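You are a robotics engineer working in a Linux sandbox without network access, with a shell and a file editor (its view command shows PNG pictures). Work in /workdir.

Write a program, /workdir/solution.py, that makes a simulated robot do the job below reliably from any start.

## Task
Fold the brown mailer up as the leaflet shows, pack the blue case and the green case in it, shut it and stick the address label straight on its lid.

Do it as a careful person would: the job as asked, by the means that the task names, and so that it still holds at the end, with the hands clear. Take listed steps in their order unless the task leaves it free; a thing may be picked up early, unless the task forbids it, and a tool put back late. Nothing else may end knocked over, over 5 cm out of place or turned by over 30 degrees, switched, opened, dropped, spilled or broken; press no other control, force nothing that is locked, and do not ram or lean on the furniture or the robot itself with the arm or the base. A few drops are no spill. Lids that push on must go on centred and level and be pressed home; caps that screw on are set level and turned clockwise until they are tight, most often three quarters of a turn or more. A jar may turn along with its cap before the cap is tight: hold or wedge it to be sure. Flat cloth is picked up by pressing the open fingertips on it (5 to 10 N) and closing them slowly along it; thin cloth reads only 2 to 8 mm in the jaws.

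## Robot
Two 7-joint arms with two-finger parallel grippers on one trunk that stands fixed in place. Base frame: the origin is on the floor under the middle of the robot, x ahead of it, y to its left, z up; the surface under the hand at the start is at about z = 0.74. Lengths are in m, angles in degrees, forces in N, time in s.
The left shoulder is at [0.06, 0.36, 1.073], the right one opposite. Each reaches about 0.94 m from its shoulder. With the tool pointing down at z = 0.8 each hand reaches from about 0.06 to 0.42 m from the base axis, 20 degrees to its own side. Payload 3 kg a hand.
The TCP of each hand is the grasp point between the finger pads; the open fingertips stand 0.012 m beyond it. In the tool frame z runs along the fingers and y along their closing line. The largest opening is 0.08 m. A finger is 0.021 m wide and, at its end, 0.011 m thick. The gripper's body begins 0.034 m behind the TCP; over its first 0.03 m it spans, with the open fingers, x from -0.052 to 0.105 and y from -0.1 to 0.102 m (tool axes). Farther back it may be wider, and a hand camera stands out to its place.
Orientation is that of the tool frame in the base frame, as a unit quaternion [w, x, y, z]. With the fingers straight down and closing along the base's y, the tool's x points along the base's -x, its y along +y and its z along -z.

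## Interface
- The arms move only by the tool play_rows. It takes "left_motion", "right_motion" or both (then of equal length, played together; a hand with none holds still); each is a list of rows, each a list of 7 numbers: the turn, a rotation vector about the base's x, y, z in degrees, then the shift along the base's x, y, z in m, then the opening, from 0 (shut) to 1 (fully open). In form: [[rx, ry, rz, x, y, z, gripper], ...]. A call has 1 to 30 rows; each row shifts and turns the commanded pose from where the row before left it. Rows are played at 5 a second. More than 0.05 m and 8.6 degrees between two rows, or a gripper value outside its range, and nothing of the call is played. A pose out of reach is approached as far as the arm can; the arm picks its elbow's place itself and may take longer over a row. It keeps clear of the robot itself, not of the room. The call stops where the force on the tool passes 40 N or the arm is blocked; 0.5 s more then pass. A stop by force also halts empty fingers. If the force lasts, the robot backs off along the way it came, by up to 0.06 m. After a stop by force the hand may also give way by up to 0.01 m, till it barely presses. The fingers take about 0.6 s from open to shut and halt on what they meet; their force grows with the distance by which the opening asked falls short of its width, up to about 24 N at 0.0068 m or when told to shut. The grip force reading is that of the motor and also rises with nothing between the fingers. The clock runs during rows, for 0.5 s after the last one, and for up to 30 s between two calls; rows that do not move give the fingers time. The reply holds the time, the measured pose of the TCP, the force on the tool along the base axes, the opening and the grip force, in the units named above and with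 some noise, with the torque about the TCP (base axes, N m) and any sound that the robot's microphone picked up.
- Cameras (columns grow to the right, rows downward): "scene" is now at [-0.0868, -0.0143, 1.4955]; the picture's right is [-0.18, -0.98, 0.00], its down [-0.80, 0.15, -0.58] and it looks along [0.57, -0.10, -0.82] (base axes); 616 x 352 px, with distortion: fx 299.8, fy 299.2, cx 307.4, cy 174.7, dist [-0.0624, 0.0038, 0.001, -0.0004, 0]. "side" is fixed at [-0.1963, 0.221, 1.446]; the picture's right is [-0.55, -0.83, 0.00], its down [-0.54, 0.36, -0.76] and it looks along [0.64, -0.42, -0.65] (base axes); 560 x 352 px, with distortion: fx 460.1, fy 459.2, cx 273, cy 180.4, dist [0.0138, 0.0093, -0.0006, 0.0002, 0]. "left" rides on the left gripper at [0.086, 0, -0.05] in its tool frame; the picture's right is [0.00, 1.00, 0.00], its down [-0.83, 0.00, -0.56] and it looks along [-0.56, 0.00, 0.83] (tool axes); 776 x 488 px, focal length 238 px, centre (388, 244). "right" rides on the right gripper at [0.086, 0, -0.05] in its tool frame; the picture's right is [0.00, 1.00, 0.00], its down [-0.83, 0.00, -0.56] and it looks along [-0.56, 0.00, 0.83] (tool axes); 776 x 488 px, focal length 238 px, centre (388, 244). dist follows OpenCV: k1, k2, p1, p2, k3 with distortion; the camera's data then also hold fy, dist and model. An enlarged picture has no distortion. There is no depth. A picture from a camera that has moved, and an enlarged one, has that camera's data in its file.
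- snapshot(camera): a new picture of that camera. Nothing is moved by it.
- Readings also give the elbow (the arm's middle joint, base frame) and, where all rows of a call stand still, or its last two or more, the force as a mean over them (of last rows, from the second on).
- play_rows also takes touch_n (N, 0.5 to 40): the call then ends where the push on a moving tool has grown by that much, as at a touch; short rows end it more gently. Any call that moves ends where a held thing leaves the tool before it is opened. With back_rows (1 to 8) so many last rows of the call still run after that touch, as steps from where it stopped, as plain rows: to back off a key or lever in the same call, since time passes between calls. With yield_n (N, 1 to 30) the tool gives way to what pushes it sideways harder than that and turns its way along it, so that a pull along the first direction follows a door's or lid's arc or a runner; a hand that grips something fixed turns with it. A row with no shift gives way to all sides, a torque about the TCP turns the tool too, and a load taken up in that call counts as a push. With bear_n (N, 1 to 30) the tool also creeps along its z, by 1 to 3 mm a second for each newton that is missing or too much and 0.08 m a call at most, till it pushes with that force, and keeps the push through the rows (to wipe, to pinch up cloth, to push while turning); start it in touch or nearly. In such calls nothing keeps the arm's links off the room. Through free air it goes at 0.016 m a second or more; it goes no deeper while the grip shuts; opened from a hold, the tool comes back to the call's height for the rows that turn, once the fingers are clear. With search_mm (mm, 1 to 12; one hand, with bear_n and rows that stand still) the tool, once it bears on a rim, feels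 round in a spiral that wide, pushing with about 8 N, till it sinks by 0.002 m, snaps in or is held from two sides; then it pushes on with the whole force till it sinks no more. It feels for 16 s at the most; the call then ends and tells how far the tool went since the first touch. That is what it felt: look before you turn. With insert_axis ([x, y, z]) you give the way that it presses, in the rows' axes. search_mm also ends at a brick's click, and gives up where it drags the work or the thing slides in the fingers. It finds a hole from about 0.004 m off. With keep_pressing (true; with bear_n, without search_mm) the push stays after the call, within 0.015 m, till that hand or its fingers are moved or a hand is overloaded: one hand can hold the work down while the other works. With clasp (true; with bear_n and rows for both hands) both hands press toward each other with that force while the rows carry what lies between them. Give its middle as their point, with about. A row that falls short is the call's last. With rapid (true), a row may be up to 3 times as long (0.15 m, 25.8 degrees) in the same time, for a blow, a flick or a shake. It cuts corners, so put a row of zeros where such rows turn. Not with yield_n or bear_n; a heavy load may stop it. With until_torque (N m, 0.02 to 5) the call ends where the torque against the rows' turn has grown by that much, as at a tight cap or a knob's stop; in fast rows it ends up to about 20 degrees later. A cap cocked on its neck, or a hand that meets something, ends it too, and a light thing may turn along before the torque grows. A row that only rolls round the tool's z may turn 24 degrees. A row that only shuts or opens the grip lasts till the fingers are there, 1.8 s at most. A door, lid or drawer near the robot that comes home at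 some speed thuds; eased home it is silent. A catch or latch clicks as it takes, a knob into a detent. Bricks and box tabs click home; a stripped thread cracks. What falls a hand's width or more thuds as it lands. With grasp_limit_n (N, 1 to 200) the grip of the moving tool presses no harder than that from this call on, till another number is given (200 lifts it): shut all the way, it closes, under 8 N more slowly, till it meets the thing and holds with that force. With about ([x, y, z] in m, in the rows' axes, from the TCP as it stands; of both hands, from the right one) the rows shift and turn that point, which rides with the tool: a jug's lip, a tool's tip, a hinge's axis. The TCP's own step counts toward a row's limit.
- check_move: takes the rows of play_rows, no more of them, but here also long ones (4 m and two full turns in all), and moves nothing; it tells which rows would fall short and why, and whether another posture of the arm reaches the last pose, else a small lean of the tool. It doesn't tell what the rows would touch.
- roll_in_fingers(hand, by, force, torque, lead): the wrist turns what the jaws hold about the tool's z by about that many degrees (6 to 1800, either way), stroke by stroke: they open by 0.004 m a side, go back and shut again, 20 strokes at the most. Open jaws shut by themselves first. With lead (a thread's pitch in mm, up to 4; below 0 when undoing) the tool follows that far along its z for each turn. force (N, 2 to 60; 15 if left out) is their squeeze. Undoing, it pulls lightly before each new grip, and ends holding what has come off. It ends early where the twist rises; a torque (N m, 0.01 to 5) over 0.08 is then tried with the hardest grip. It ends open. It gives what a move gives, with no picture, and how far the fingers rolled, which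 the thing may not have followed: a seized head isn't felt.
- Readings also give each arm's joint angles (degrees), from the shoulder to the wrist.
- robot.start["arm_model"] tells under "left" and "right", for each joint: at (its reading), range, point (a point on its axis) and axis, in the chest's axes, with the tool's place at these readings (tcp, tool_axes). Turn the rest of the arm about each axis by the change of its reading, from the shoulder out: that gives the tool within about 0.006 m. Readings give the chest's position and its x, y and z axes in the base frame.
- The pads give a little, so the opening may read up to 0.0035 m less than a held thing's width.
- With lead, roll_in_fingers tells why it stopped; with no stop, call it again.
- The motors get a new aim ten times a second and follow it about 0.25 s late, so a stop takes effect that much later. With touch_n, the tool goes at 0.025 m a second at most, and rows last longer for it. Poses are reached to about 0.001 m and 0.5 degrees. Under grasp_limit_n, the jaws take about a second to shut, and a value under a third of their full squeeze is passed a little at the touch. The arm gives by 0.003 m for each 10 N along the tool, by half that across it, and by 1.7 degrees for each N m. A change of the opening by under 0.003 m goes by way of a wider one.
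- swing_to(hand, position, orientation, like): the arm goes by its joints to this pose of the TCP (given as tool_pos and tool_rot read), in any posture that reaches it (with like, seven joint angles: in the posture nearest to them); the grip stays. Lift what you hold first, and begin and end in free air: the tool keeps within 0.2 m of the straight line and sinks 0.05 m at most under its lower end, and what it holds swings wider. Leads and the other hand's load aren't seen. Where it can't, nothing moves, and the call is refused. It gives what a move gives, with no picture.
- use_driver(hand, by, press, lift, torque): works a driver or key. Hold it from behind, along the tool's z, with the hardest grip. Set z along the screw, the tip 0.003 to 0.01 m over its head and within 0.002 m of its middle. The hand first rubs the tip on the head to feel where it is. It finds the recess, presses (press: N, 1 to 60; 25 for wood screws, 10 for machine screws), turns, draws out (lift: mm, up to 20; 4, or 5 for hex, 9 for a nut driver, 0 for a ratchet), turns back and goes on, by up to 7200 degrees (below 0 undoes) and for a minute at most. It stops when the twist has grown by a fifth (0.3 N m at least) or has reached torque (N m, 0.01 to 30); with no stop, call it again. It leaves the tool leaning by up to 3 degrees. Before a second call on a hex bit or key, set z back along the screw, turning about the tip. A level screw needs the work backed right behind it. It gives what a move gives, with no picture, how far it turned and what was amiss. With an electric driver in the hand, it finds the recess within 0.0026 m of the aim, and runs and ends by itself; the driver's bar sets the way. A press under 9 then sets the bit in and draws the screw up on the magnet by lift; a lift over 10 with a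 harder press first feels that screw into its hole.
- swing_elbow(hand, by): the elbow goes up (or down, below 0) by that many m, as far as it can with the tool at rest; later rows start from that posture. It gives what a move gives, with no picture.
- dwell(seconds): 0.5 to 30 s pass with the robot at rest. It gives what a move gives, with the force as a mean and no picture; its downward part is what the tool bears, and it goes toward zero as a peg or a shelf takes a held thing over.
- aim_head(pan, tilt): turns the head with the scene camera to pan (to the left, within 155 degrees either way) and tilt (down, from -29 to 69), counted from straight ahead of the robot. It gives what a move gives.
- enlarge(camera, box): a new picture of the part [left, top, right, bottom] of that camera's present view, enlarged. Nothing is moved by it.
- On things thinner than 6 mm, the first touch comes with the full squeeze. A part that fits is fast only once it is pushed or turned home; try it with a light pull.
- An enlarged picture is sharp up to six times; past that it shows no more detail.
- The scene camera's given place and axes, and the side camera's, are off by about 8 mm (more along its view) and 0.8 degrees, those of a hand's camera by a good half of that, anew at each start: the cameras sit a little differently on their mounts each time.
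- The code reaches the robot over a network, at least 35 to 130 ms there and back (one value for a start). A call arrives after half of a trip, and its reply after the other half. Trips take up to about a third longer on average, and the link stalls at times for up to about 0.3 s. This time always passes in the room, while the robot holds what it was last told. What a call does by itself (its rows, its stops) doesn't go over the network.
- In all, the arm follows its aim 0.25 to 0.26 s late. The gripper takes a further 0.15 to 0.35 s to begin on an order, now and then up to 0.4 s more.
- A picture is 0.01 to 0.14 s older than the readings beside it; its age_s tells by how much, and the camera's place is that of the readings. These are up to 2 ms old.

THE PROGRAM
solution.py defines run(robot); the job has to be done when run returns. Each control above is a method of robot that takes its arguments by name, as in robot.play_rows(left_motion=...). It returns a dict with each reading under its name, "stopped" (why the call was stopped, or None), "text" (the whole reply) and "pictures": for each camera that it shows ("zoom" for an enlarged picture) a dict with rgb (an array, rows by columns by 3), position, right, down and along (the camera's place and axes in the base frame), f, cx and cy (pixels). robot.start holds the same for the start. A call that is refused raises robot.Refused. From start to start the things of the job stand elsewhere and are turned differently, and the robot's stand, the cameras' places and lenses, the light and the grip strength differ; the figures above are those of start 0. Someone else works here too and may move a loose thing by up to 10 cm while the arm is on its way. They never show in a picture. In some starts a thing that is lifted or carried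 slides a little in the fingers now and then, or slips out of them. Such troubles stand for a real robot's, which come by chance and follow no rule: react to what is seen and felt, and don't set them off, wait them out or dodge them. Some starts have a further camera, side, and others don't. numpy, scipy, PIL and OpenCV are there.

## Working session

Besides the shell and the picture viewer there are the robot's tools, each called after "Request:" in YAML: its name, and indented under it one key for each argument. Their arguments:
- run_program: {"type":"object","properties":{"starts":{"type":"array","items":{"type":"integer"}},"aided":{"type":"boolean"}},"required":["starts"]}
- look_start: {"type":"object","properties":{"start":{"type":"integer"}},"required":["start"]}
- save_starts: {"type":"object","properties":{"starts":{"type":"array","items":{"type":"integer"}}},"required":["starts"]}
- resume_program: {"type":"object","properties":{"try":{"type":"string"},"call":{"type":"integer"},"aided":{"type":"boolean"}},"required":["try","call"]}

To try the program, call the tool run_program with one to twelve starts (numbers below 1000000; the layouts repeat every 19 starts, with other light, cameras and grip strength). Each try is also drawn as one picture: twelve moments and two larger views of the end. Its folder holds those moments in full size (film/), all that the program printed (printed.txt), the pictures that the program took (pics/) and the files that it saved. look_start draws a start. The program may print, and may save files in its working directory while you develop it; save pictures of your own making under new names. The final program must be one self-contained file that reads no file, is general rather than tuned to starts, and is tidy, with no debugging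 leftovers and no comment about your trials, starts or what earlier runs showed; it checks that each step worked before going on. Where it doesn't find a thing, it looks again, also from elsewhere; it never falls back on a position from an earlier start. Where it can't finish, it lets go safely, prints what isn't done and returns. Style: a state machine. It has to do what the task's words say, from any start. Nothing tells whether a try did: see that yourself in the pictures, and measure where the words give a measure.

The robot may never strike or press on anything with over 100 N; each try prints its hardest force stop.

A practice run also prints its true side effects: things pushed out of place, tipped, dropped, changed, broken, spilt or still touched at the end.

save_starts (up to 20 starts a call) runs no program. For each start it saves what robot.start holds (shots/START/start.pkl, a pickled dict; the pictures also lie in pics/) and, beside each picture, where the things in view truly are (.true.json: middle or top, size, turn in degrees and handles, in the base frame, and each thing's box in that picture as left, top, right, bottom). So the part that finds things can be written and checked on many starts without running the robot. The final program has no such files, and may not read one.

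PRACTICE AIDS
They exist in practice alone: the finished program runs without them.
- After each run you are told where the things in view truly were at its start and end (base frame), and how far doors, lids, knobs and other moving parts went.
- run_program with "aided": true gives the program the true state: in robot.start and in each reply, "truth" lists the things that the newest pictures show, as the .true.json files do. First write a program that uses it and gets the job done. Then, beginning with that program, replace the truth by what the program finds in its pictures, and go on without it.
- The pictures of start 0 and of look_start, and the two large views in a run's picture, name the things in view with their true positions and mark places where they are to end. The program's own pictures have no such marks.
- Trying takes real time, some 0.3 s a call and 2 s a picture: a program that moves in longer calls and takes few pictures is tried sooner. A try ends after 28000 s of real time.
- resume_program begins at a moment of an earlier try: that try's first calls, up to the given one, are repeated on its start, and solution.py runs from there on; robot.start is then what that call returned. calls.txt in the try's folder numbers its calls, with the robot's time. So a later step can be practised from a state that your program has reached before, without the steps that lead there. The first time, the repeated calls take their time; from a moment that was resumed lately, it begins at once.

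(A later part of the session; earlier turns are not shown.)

```bash
cd /workdir; cat dev/e10.py; cat dev/stub.py; cat dev/mk.sh; cat dev/mont.py
```

```text
def ang(b,cam='right',keys=None):
    r=b.note(b.r.snapshot(camera=cam)); T={''.join(w[0] for w in t['name'][13:].split()):t['now'] for t in r.get('truth',[]) if 'now' in t}
    print('   ANG',{k:v for k,v in T.items() if abs(v)>0.25},[(t['centre'],t['yaw'],t['tilt']) for t in r.get('truth',[]) if t['name']=='brown mailer'])

def upd(b,M):
    t=b.truth['brown mailer']; return Frame(t['centre'],t['yaw'])
def show(r,M,h): print('  F',(M.R.T@r[h+'_force']).round(1),'T',(M.R.T@r[h+'_ft_torque']).round(2),'p',M.inv(r[h+'_tool_pos']).round(1),'w',r[h+'_gripper_width'],r[h+'_gripper_force'],'t',r['clock'])
def pinchlift(b,M,h,E,u,cam,S=13,N=18):
    E=A([*E,0.]);u=A([*u,0.]); ax=M.R@np.cross([0,0,1],u)
    R0=M.R@frame([0,0,-1],[*cam,0]); sg=np.sign(R0[:,1]@(M.R@u))
    R=rot(ax,-2)@R0; off=[0,-40*sg,12]
    def go(w,**k): show(b.go(**{h:w},say=False,**k),M,h)
    b.go(**{h:[(tip(M(*(E-4*u+[0,0,80])),R,off),R,1),(tip(M(*(E-4*u+[0,0,3])),R,off),)]},say=False,grasp_limit_n=S)
    go((None,),hold=4,bear_n=4)
    go((None,None,72/80),hold=2,bear_n=4)
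    go((None,),hold=3,bear_n=N)
    go((None,None,0),hold=2,bear_n=N)
    for fs in ((1,2,3,4.5,6),(2,4,6,8,10),(2,4,6,8,10,12,14)):
        p,R=b.cmd[h]; w=b.last[h+'_gripper_width']*500
        piv=p+R@A([0,(w+9)*sg,11])/1000
        go([(piv+rot(ax,f)@(p-piv),rot(ax,f)@R) for f in fs],bear_n=N)
    ang(b,h)
    w=b.last[h+'_gripper_width']
    go((b.cmd[h][0]+[0,0,0.002],None,(w+0.001)/0.08),grasp_limit_n=200)
    b.go(**{h:[(b.cmd[h][0]+[0,0,0.01]-0.004*(M.R@u),),(b.cmd[h][0]+[0,0,0.06]-0.02*(M.R@u),)]},step=0.006,say=False); ang(b,h)

def main(robot):
    b=Bot(robot); M=mframe2(b)
    b.go(left=([0.5,0.3,1.0],),say=False)
    pinchlift(b,M,'right',(35,-103.5),(0,1),(1,0)); M=upd(b,M)
    pinchlift(b,M,'right',(25,242),(0,-1),(1,0)); M=upd(b,M)
    RL=M.R@rot('y',-10)@frame([0,0,-1],[-1,0,0])
    RR=M.R@frame([0,0,-1],[1,0,0])
    sg=np.sign(RR[:,1]@M.R[:,1])
    def P(th,side,L=45):
        t=np.radians(th); d=1.5*side
        return (tip(M(35,-45.6-L*np.cos(t)+d*np.sin(t),1.5+L*np.sin(t)+d*np.cos(t)),RR,[0,-11*sg*side,12]),RR)
    b.go(left=[(tip(M(-175,0,130),RL,[0,0,12]),RL,0.65),(tip(M(-175,0,6),RL,[0,0,12]),)],right=[(tip(M(35,-125,70),RR,[0,0,12]),RR,0),(tip(M(35,-125,4),RR,[0,0,12]),)],hold=2,say=False)
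    b.go(left=(None,),hold=3,bear_n=4,say=False);b.go(left=(None,),hold=3,bear_n=22,keep_pressing=True,say=False)
    def E(th,L=58):
        t=np.radians(th); return (tip(M(35,-45.6-L*np.cos(t)-1.5*np.sin(t),1.5+L*np.sin(t)-10),RR,[0,11*sg,12]),RR)
    b.go(right=[E(t,55) for t in (13,16,20,25,30,40,50,60,75,90)]+[P(t,-1) for t in (100,115,130)],step=0.01,hold=2); ang(b)
    b.go(right=[P(t,-1) for t in (110,90,60)],step=0.02,hold=2,say=False); ang(b)
    b.go(right=[(b.cmd['right'][0]+[0,0,0.04],),(tip(M(35,-25,80),RR,[0,0,12]),),P(100,1)],say=False)
    for th in (45,25,3):
        b.go(right=[P(t,1) for t in np.linspace(100,th,6)[1:]],step=0.01,hold=2,say=False); ang(b)
        b.go(right=[P(t,1) for t in np.linspace(th,100,4)[1:]],step=0.02,hold=2,say=False); ang(b)
    b.go(right=(b.cmd['right'][0]+[0,0,0.06],),say=False)
    print('lid')
    def Q(y,z): return (tip(M(25,y,z),RR,[0,-11*sg,12]),RR)
    b.go(right=[Q(255,70),Q(255,3)],say=False,hold=1)
    b.go(right=[Q(238,3),Q(234,10),Q(228,25)],step=0.005,say=False); ang(b)
    for y,z in((215,50),(190,85),(160,115),(120,140),(70,155)):
        b.go(right=Q(y,z),step=0.01); ang(b)
    b.go(right=[Q(150,160),Q(240,160)],step=0.02,say=False); ang(b)
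    print(b.last['left_joint angles'],b.last['right_joint angles'])
import pickle,json,runpy,sys,numpy as np,io,contextlib
from scipy.spatial.transform import Rotation as Rot
class R:
    class Refused(Exception): pass
    def __init__(s,n=8):
        s.start=pickle.load(open(f'/workdir/shots/{n}/start.pkl','rb')); s.start['truth']=json.load(open(f'/workdir/shots/{n}/pics/000_scene.true.json'))['things']; s.s=dict(s.start); s.s['text']=''; s.n=0
    def play_rows(s,**k):
        s.n+=1; s.s=dict(s.s)
        for h in('left','right'):
            rows=k.get(h+'_motion',[]); assert len(rows)<=30
            for r in rows:
                assert np.linalg.norm(r[:3])<=8.6 and np.linalg.norm(r[3:6])<=0.05 and 0<=r[6]<=1,r
                s.s[h+'_tool_pos']=np.array(s.s[h+'_tool_pos'])+r[3:6]; q=s.s[h+'_tool_rot']
                q=(Rot.from_rotvec(r[:3],degrees=True)*Rot.from_quat([*q[1:],q[0]])).as_quat(); s.s[h+'_tool_rot']=[q[3],*q[:3]]; s.s[h+'_gripper_width']=r[6]*.08
        return s.s
    def __getattr__(s,n): return lambda **k:s.s
r=R()
with contextlib.redirect_stdout(io.StringIO()): runpy.run_path('/workdir/solution.py')['run'](r)
print('stub ok',r.n)
#!/bin/bash
cd /workdir/dev; cat lib.py "$@" > ../solution.py
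import sys,glob,os,cv2,numpy as np
# usage: mont.py rundir [cols] [scale] [first:last] [pattern]
d=sys.argv[1]
if not os.path.isdir(d): d=sorted(glob.glob('/workdir/runs/'+('*' if d=='last' else d+'*')),key=lambda p:(int(os.path.basename(p).split('_')[0])))[-1]
cols=int(sys.argv[2]) if len(sys.argv)>2 else 3
sc=float(sys.argv[3]) if len(sys.argv)>3 else 1
fs=sorted([f for f in glob.glob(d+'/pics/*'+(sys.argv[5] if len(sys.argv)>5 else '')+'*.png') if not os.path.basename(f).startswith('000_')],key=lambda f:int(os.path.basename(f).split('_')[0]))
if len(sys.argv)>4: fs=eval('fs[%s]'%sys.argv[4]) if ':' in sys.argv[4] else [fs[int(i)] for i in sys.argv[4].split(',') if i]
w,h=int(616*sc),int(370*sc)
W=np.zeros((h*((len(fs)+cols-1)//cols),w*cols,3),np.uint8)
for j,f in enumerate(fs):
    i=cv2.imread(f); k=min(w/i.shape[1],h/i.shape[0]); i=cv2.resize(i,None,fx=k,fy=k,interpolation=cv2.INTER_AREA if k<1 else cv2.INTER_CUBIC)[:h,:w]
    i=np.clip(255*(i/max(60,np.percentile(i,99)))**0.8,0,255).astype(np.uint8)
    cv2.putText(i,os.path.basename(f)[:-4],(3,14),0,0.5,(0,255,255),1)
    W[(j//cols)*h:(j//cols)*h+i.shape[0],(j%cols)*w:(j%cols)*w+i.shape[1]]=i
cv2.imwrite('/tmp/m.png',W); print(d,len(fs))
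```

View /workdir/start0/pics/000_scene.png

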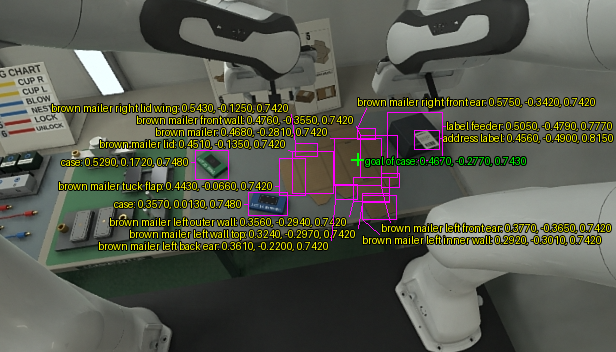

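```bash
cd /workdir; ls pics shots/8 shots/8/pics runs/024_start8 runs/024_start8/film; sed -n 2p runs/002_start4/printed.txt | head -c 4000; echo; cat dev/ortho.py; python -c "
import json
d=json.load(open('shots/8/pics/000_scene.true.json'))
for t in d['things']: print(t)
"
```

```text
pics:

runs/024_start8:
calls.txt
film
film.png
pics
printed.txt
solution.py

runs/024_start8/film:
00_0s.png
01_7s.png
02_22s.png
03_28s.png
04_40s.png
05_47s.png
06_61s.png
07_66s.png
08_78s.png
09_85s.png
10_97s.png
11_97s.png

shots/8:
pics
start.pkl

shots/8/pics:
000_left.json
000_left.png
000_left.true.json
000_right.json
000_right.png
000_right.true.json
000_scene.json
000_scene.png
000_scene.true.json
000_side.json
000_side.png
000_side.true.json
{'left': {'at': [20.43, -3.72, 5.09, 125.94, 0.39, 57.77, 25.32], 'range': [[-164.0, 164.0], [-99.0, 99.0], [-164.0, 164.0], [6.0, 174.0], [-164.0, 164.0], [-33.0, 179.0], [-209.0, 119.0]], 'point': [[0.06, 0.36, 0.0], [0.06, 0.36, 0.0], [0.0408, 0.3672, 0.3153], [0.1151, 0.3317, 0.3207], [0.4483, 0.1735, 0.1856], [0.4483, 0.1735, 0.1856], [0.5278, 0.1359, 0.0786]], 'axis': [[0.0, 0.0, -1.0], [0.3491, 0.9371, 0.0], [0.0608, -0.0227, -0.9979], [0.4307, 0.9025, 0.0058], [-0.7647, 0.3615, 0.5334], [0.4274, 0.9041, 0.0], [0.0, 0.0, 1.0]], 'slides': [False, False, False, False, False, False, False], 'tcp': [0.5278, 0.1359, -0.0214], 'tool_axes': [[-1.0, -0.0003, 0.0], [-0.0003, 1.0, 0.0], [0.0, 0.0, -1.0]]}, 'right': {'at': [3.0, -0.87, 0.99, 130.07, 0.02, 50.8, 3.96], 'range': [[-164.0, 164.0], [-99.0, 99.0], [-164.0, 164.0], [6.0, 174.0], [-164.0, 164.0], [-33.0, 179.0], [-209.0, 119.0]], 'point': [[0.06, -0.36, 0.0], [0.06, -0.36, 0.0], [0.0552, -0.3603, 0.316], [0.1375, -0.3545, 0.3172], [0.4864, -0.3302, 0.1385], [0.4864, -0.3302, 0.1385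], [0.5742, -0.3241, 0.0315]], 'axis': [[0.0, 0.0, 1.0], [-0.0524, 0.9986, 0.0], [-0.0152, -0.0008, 0.9999], [-0.0696, 0.9976, -0.0003], [0.7731, 0.0538, -0.632], [-0.0694, 0.9976, 0.0], [0.0001, 0.0, -1.0]], 'slides': [False, False, False, False, False, False, False], 'tcp': [0.5742, -0.3241, -0.0685], 'tool_axes': [[-1.0, -0.0003, -0.0001], [-0.0003, 1.0, 0.0], [0.0001, 0.0, -1.0]]}}

import pickle,json,cv2,numpy as np,sys
def proj(c,P):
    d=P-np.array(c['position']); z=d@np.array(c['along']); x=d@np.array(c['right'])/z; y=d@np.array(c['down'])/z
    k=c.get('dist')
    if k is not None:
        r2=x*x+y*y; m=1+k[0]*r2+k[1]*r2*r2
        x,y=x*m+2*k[2]*x*y+k[3]*(r2+2*x*x),y*m+k[2]*(r2+2*y*y)+2*k[3]*x*y
    return c['f']*x+c['cx'],c.get('fy',c['f'])*y+c['cy']
out=[]
for s in range(19):
    st=pickle.load(open(f'/workdir/shots/{s}/start.pkl','rb')); c=st['pictures']['scene']
    X,Y=np.meshgrid(np.arange(1.05,0.1,-0.003),np.arange(0.5,-0.7,-0.003),indexing='ij')
    u,v=proj(c,np.stack([X,Y,0*X+0.74],-1))
    im=cv2.remap(c['rgb'][...,::-1].copy(),u.astype('f4'),v.astype('f4'),cv2.INTER_LINEAR)
    im=np.clip(255*(im/np.percentile(im,99))**0.8,0,255).astype('u1')
    for x in(0.3,0.5,0.7,0.9):
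        for y in (0.4,0.2,0,-0.2,-0.4,-0.6): cv2.circle(im,(int((0.5-y)/0.003),int((1.05-x)/0.003)),2,(0,0,255) if y else (0,255,255),-1)
    cv2.putText(im,str(s),(3,18),0,0.7,(0,255,255),2); out.append(im)
out.append(out[0]*0)
cv2.imwrite('/tmp/m.png',np.vstack([np.hstack(out[i:i+5]) for i in range(0,20,5)]))
{'name': 'brown mailer', 'centre': [0.528, -0.121, 0.741], 'size': [0.166, 0.091, 0.003], 'yaw': -104.0, 'tilt': 0, 'foot_top_z': [0.74, 0.743], 'box': [288, 186, 333, 207]}
{'name': 'case', 'centre': [0.734, 0.2, 0.748], 'size': [0.098, 0.052, 0.016], 'yaw': 80.0, 'tilt': 0, 'foot_top_z': [0.74, 0.756], 'box': [212, 163, 239, 174]}
{'name': 'brown mailer inside', 'top': [0.532, -0.122, 0.743], 'size': [0.122, 0.064], 'yaw': -104.0}
{'name': 'case', 'centre': [0.669, 0.064, 0.748], 'size': [0.098, 0.052, 0.016], 'yaw': -111.0, 'tilt': 0, 'foot_top_z': [0.74, 0.756], 'box': [245, 167, 273, 182]}
{'name': 'address label', 'centre': [0.65, -0.473, 0.815], 'size': [0.05, 0.066, 0.0], 'yaw': -63.0, 'tilt': 0, 'foot_top_z': [0.815, 0.816], 'box': [382, 142, 402, 155]}
{'name': 'brown mailer left inner wall', 'centre': [0.571, 0.051, 0.741], 'handles': [[0.576, 0.071, 0.741]], 'moves': 'turns', 'axis': [0.97, -0.24, 0.0], 'pivot': [0.564, 0.023, 0.741], 'now': -0.0, 'shut_open': [90.0, 0.0], 'box': [255, 186, 274, 204]}
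{'name': 'guide pin', 'centre': [0.54, 0.315, 0.792], 'size': [0.012, 0.012, 0.094], 'yaw': -90.0, 'tilt': 0, 'foot_top_z': [0.745, 0.839], 'box': [181, 193, 192, 209]}
{'name': 'brown mailer left wall top', 'centre': [0.563, 0.02, 0.741], 'moves': 'turns', 'axis': [0.97, -0.24, 0.0], 'pivot': [0.562, 0.017, 0.741], 'now': -0.0, 'shut_open': [90.0, 0.0], 'box': [270, 186, 275, 204]}
{'name': 'small black plate', 'centre': [0.655, 0.325, 0.76], 'size': [0.046, 0.092, 0.008], 'yaw': -90.0, 'tilt': 0, 'foot_top_z': [0.756, 0.764], 'box': [184, 175, 199, 195]}
{'name': 'guide pin', 'centre': [0.49, 0.315, 0.792], 'size': [0.012, 0.012, 0.094], 'yaw': -90.0, 'tilt': 0, 'foot_top_z': [0.745, 0.839], 'box': [179, 204, 191, 220]}
{'name': 'brown mailer left outer wall', 'centre': [0.555, -0.011, 0.741], 'moves': 'turns', 'axis': [0.97, -0.24, 0.0], 'pivot': [0.548, -0.04, 0.741], 'now': -0.0, 'shut_open': [90.0, 0.0], 'box': [271, 185, 291, 205]}
{'name': 'brown mailer left back ear', 'centre': [0.623, -0.042, 0.741], 'handles': [[0.623, -0.027, 0.741]], 'moves': 'turns', 'axis': [0.97, -0.24, 0.0], 'pivot': [0.621, -0.061, 0.741], 'now': 0.0, 'shut_open': [90.0, 0.0], 'box': [281, 176, 292, 186]}
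{'name': 'pin block', 'centre': [0.515, 0.315, 0.752], 'size': [0.04, 0.1, 0.025], 'yaw': -90.0, 'tilt': 0, 'foot_top_z': [0.74, 0.765], 'box': [181, 200, 199, 229]}
{'name': 'brown mailer right inner wall', 'centre': [0.486, -0.292, 0.741], 'handles': [[0.481, -0.312, 0.741]], 'moves': 'turns', 'axis': [-0.97, 0.24, 0.0], 'pivot': [0.493, -0.264, 0.741], 'now': -0.0, 'shut_open': [90.0, 0.0], 'box': [350, 189, 367, 207]}
{'name': 'brown mailer right wall top', 'centre': [0.494, -0.261, 0.741], 'moves': 'turns', 'axis': [-0.97, 0.24, 0.0], 'pivot': [0.494, -0.258, 0.741], 'now': -0.0, 'shut_open': [90.0, 0.0], 'box': [348, 189, 351, 207]}
{'name': 'brown mailer right back ear', 'centre': [0.575, -0.235, 0.741], 'handles': [[0.568, -0.247, 0.741]], 'moves': 'turns', 'axis': [-0.97, 0.24, 0.0], 'pivot': [0.582, -0.216, 0.741], 'now': 0.0, 'shut_open': [90.0, 0.0], 'box': [333, 177, 344, 188]}
```

```bash
cd /workdir; python dev/ortho.py; cp /tmp/m.png /tmp/layouts.png; ls runs/002_start4/pics runs/003_start18/pics | head -60
```

```text
runs/002_start4/pics:
000_left.json
000_left.png
000_right.json
000_right.png
000_scene.json
000_scene.png
000_side.json
000_side.png
002_zoom.json
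002_zoom.png
003_zoom.json
003_zoom.png
004_zoom.json
004_zoom.png
005_zoom.json
005_zoom.png
006_zoom.json
006_zoom.png
007_zoom.json
007_zoom.png
008_left.json
008_left.png

runs/003_start18/pics:
000_left.json
000_left.png
000_right.json
000_right.png
000_scene.json
000_scene.png
000_side.json
000_side.png
001_zoom.json
001_zoom.png
004_zoom.json
004_zoom.png
005_zoom.json
005_zoom.png
008_zoom.json
008_zoom.png
010_zoom.json
010_zoom.png
011_zoom.json
011_zoom.png
014_zoom.json
014_zoom.png
015_zoom.json
015_zoom.png
016_right.json
016_right.png
```

View /tmp/layouts.png

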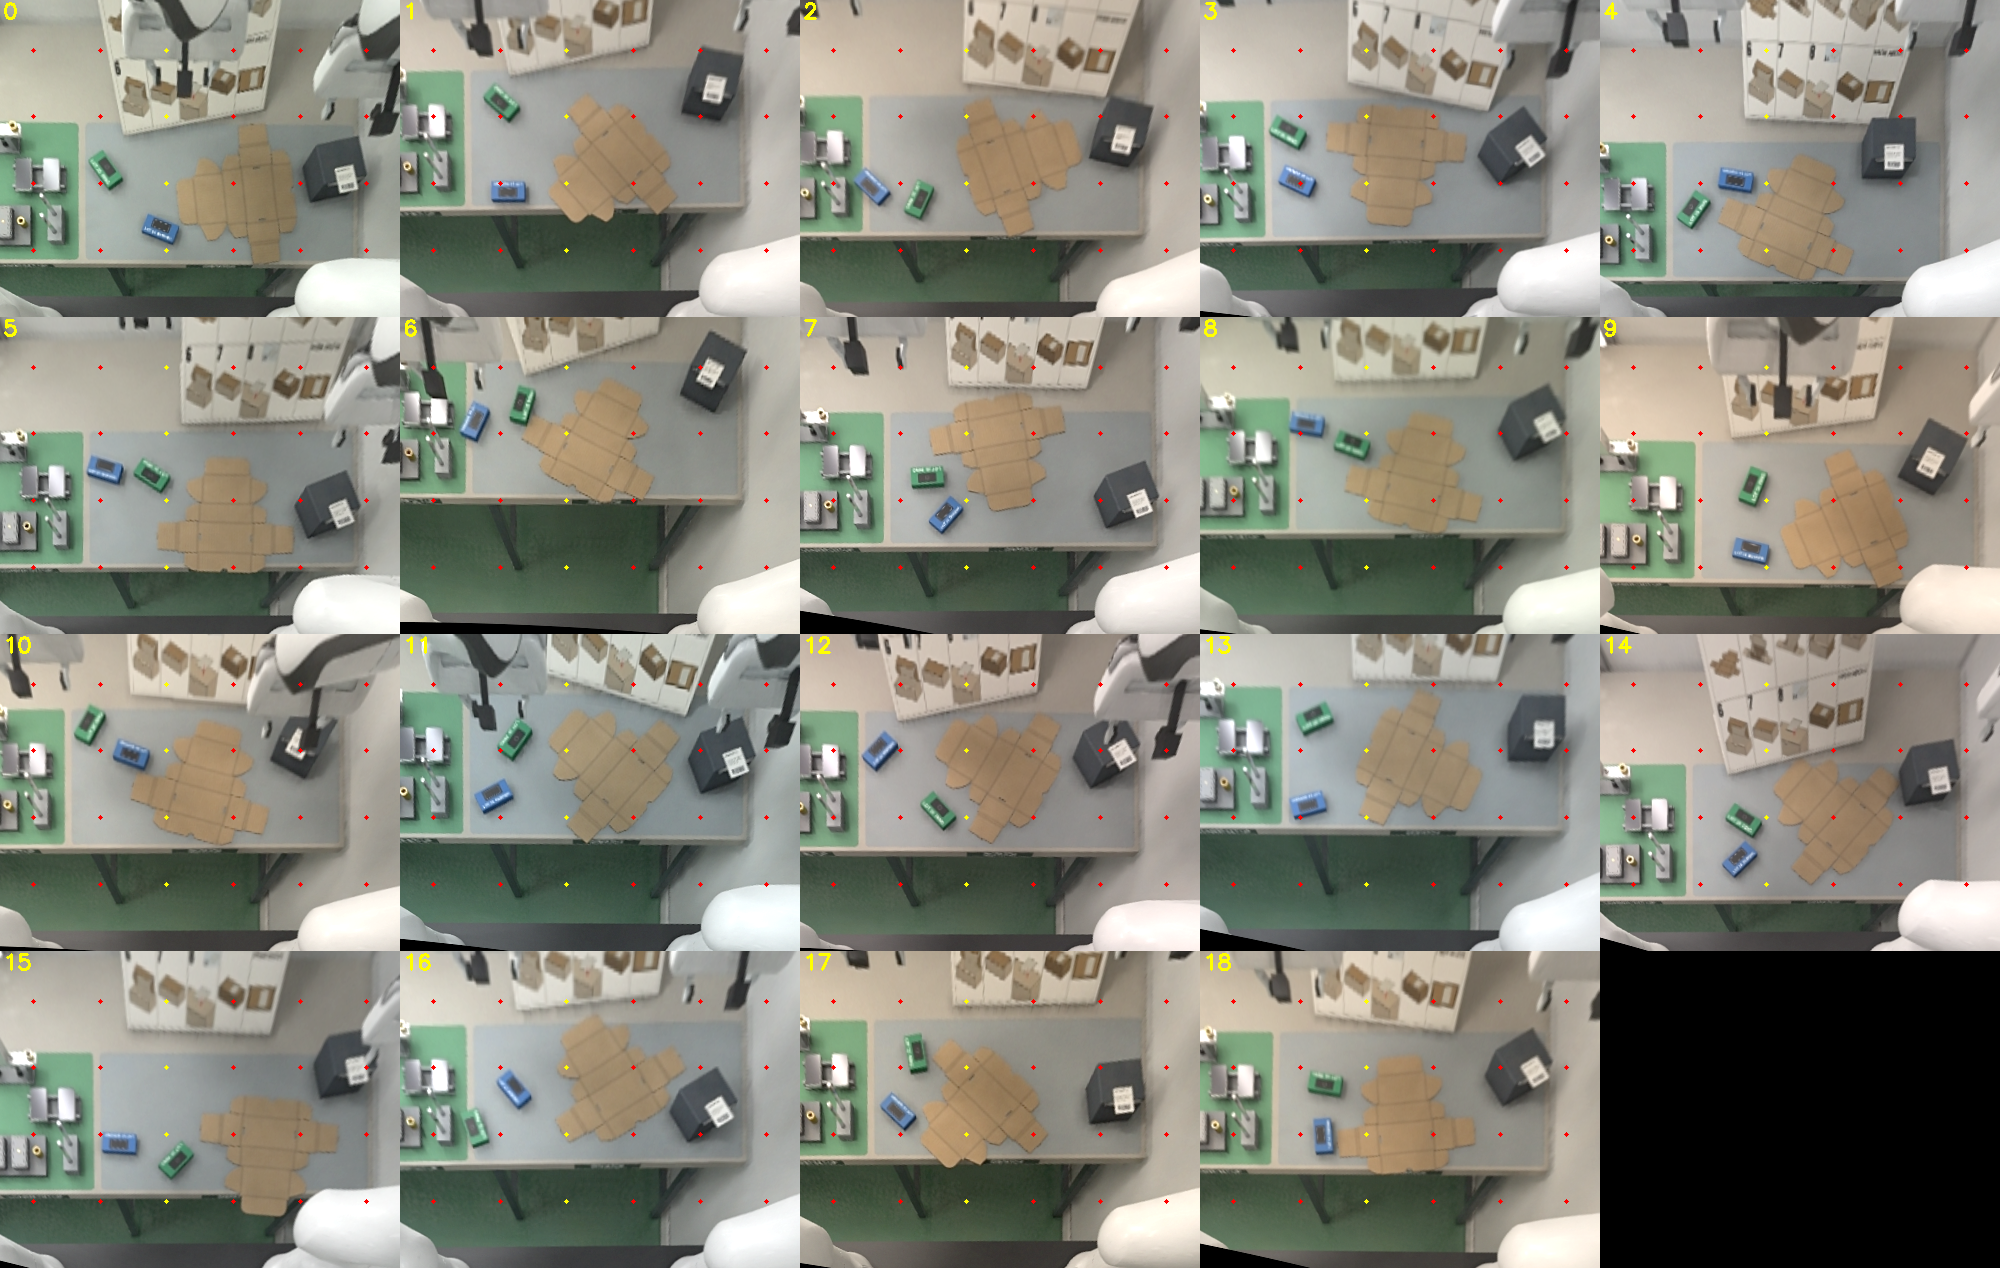

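```bash
cd /workdir; python dev/mont.py 002 2 1.5 0:6 zoom
```

```text
/workdir/runs/002_start4 6
```

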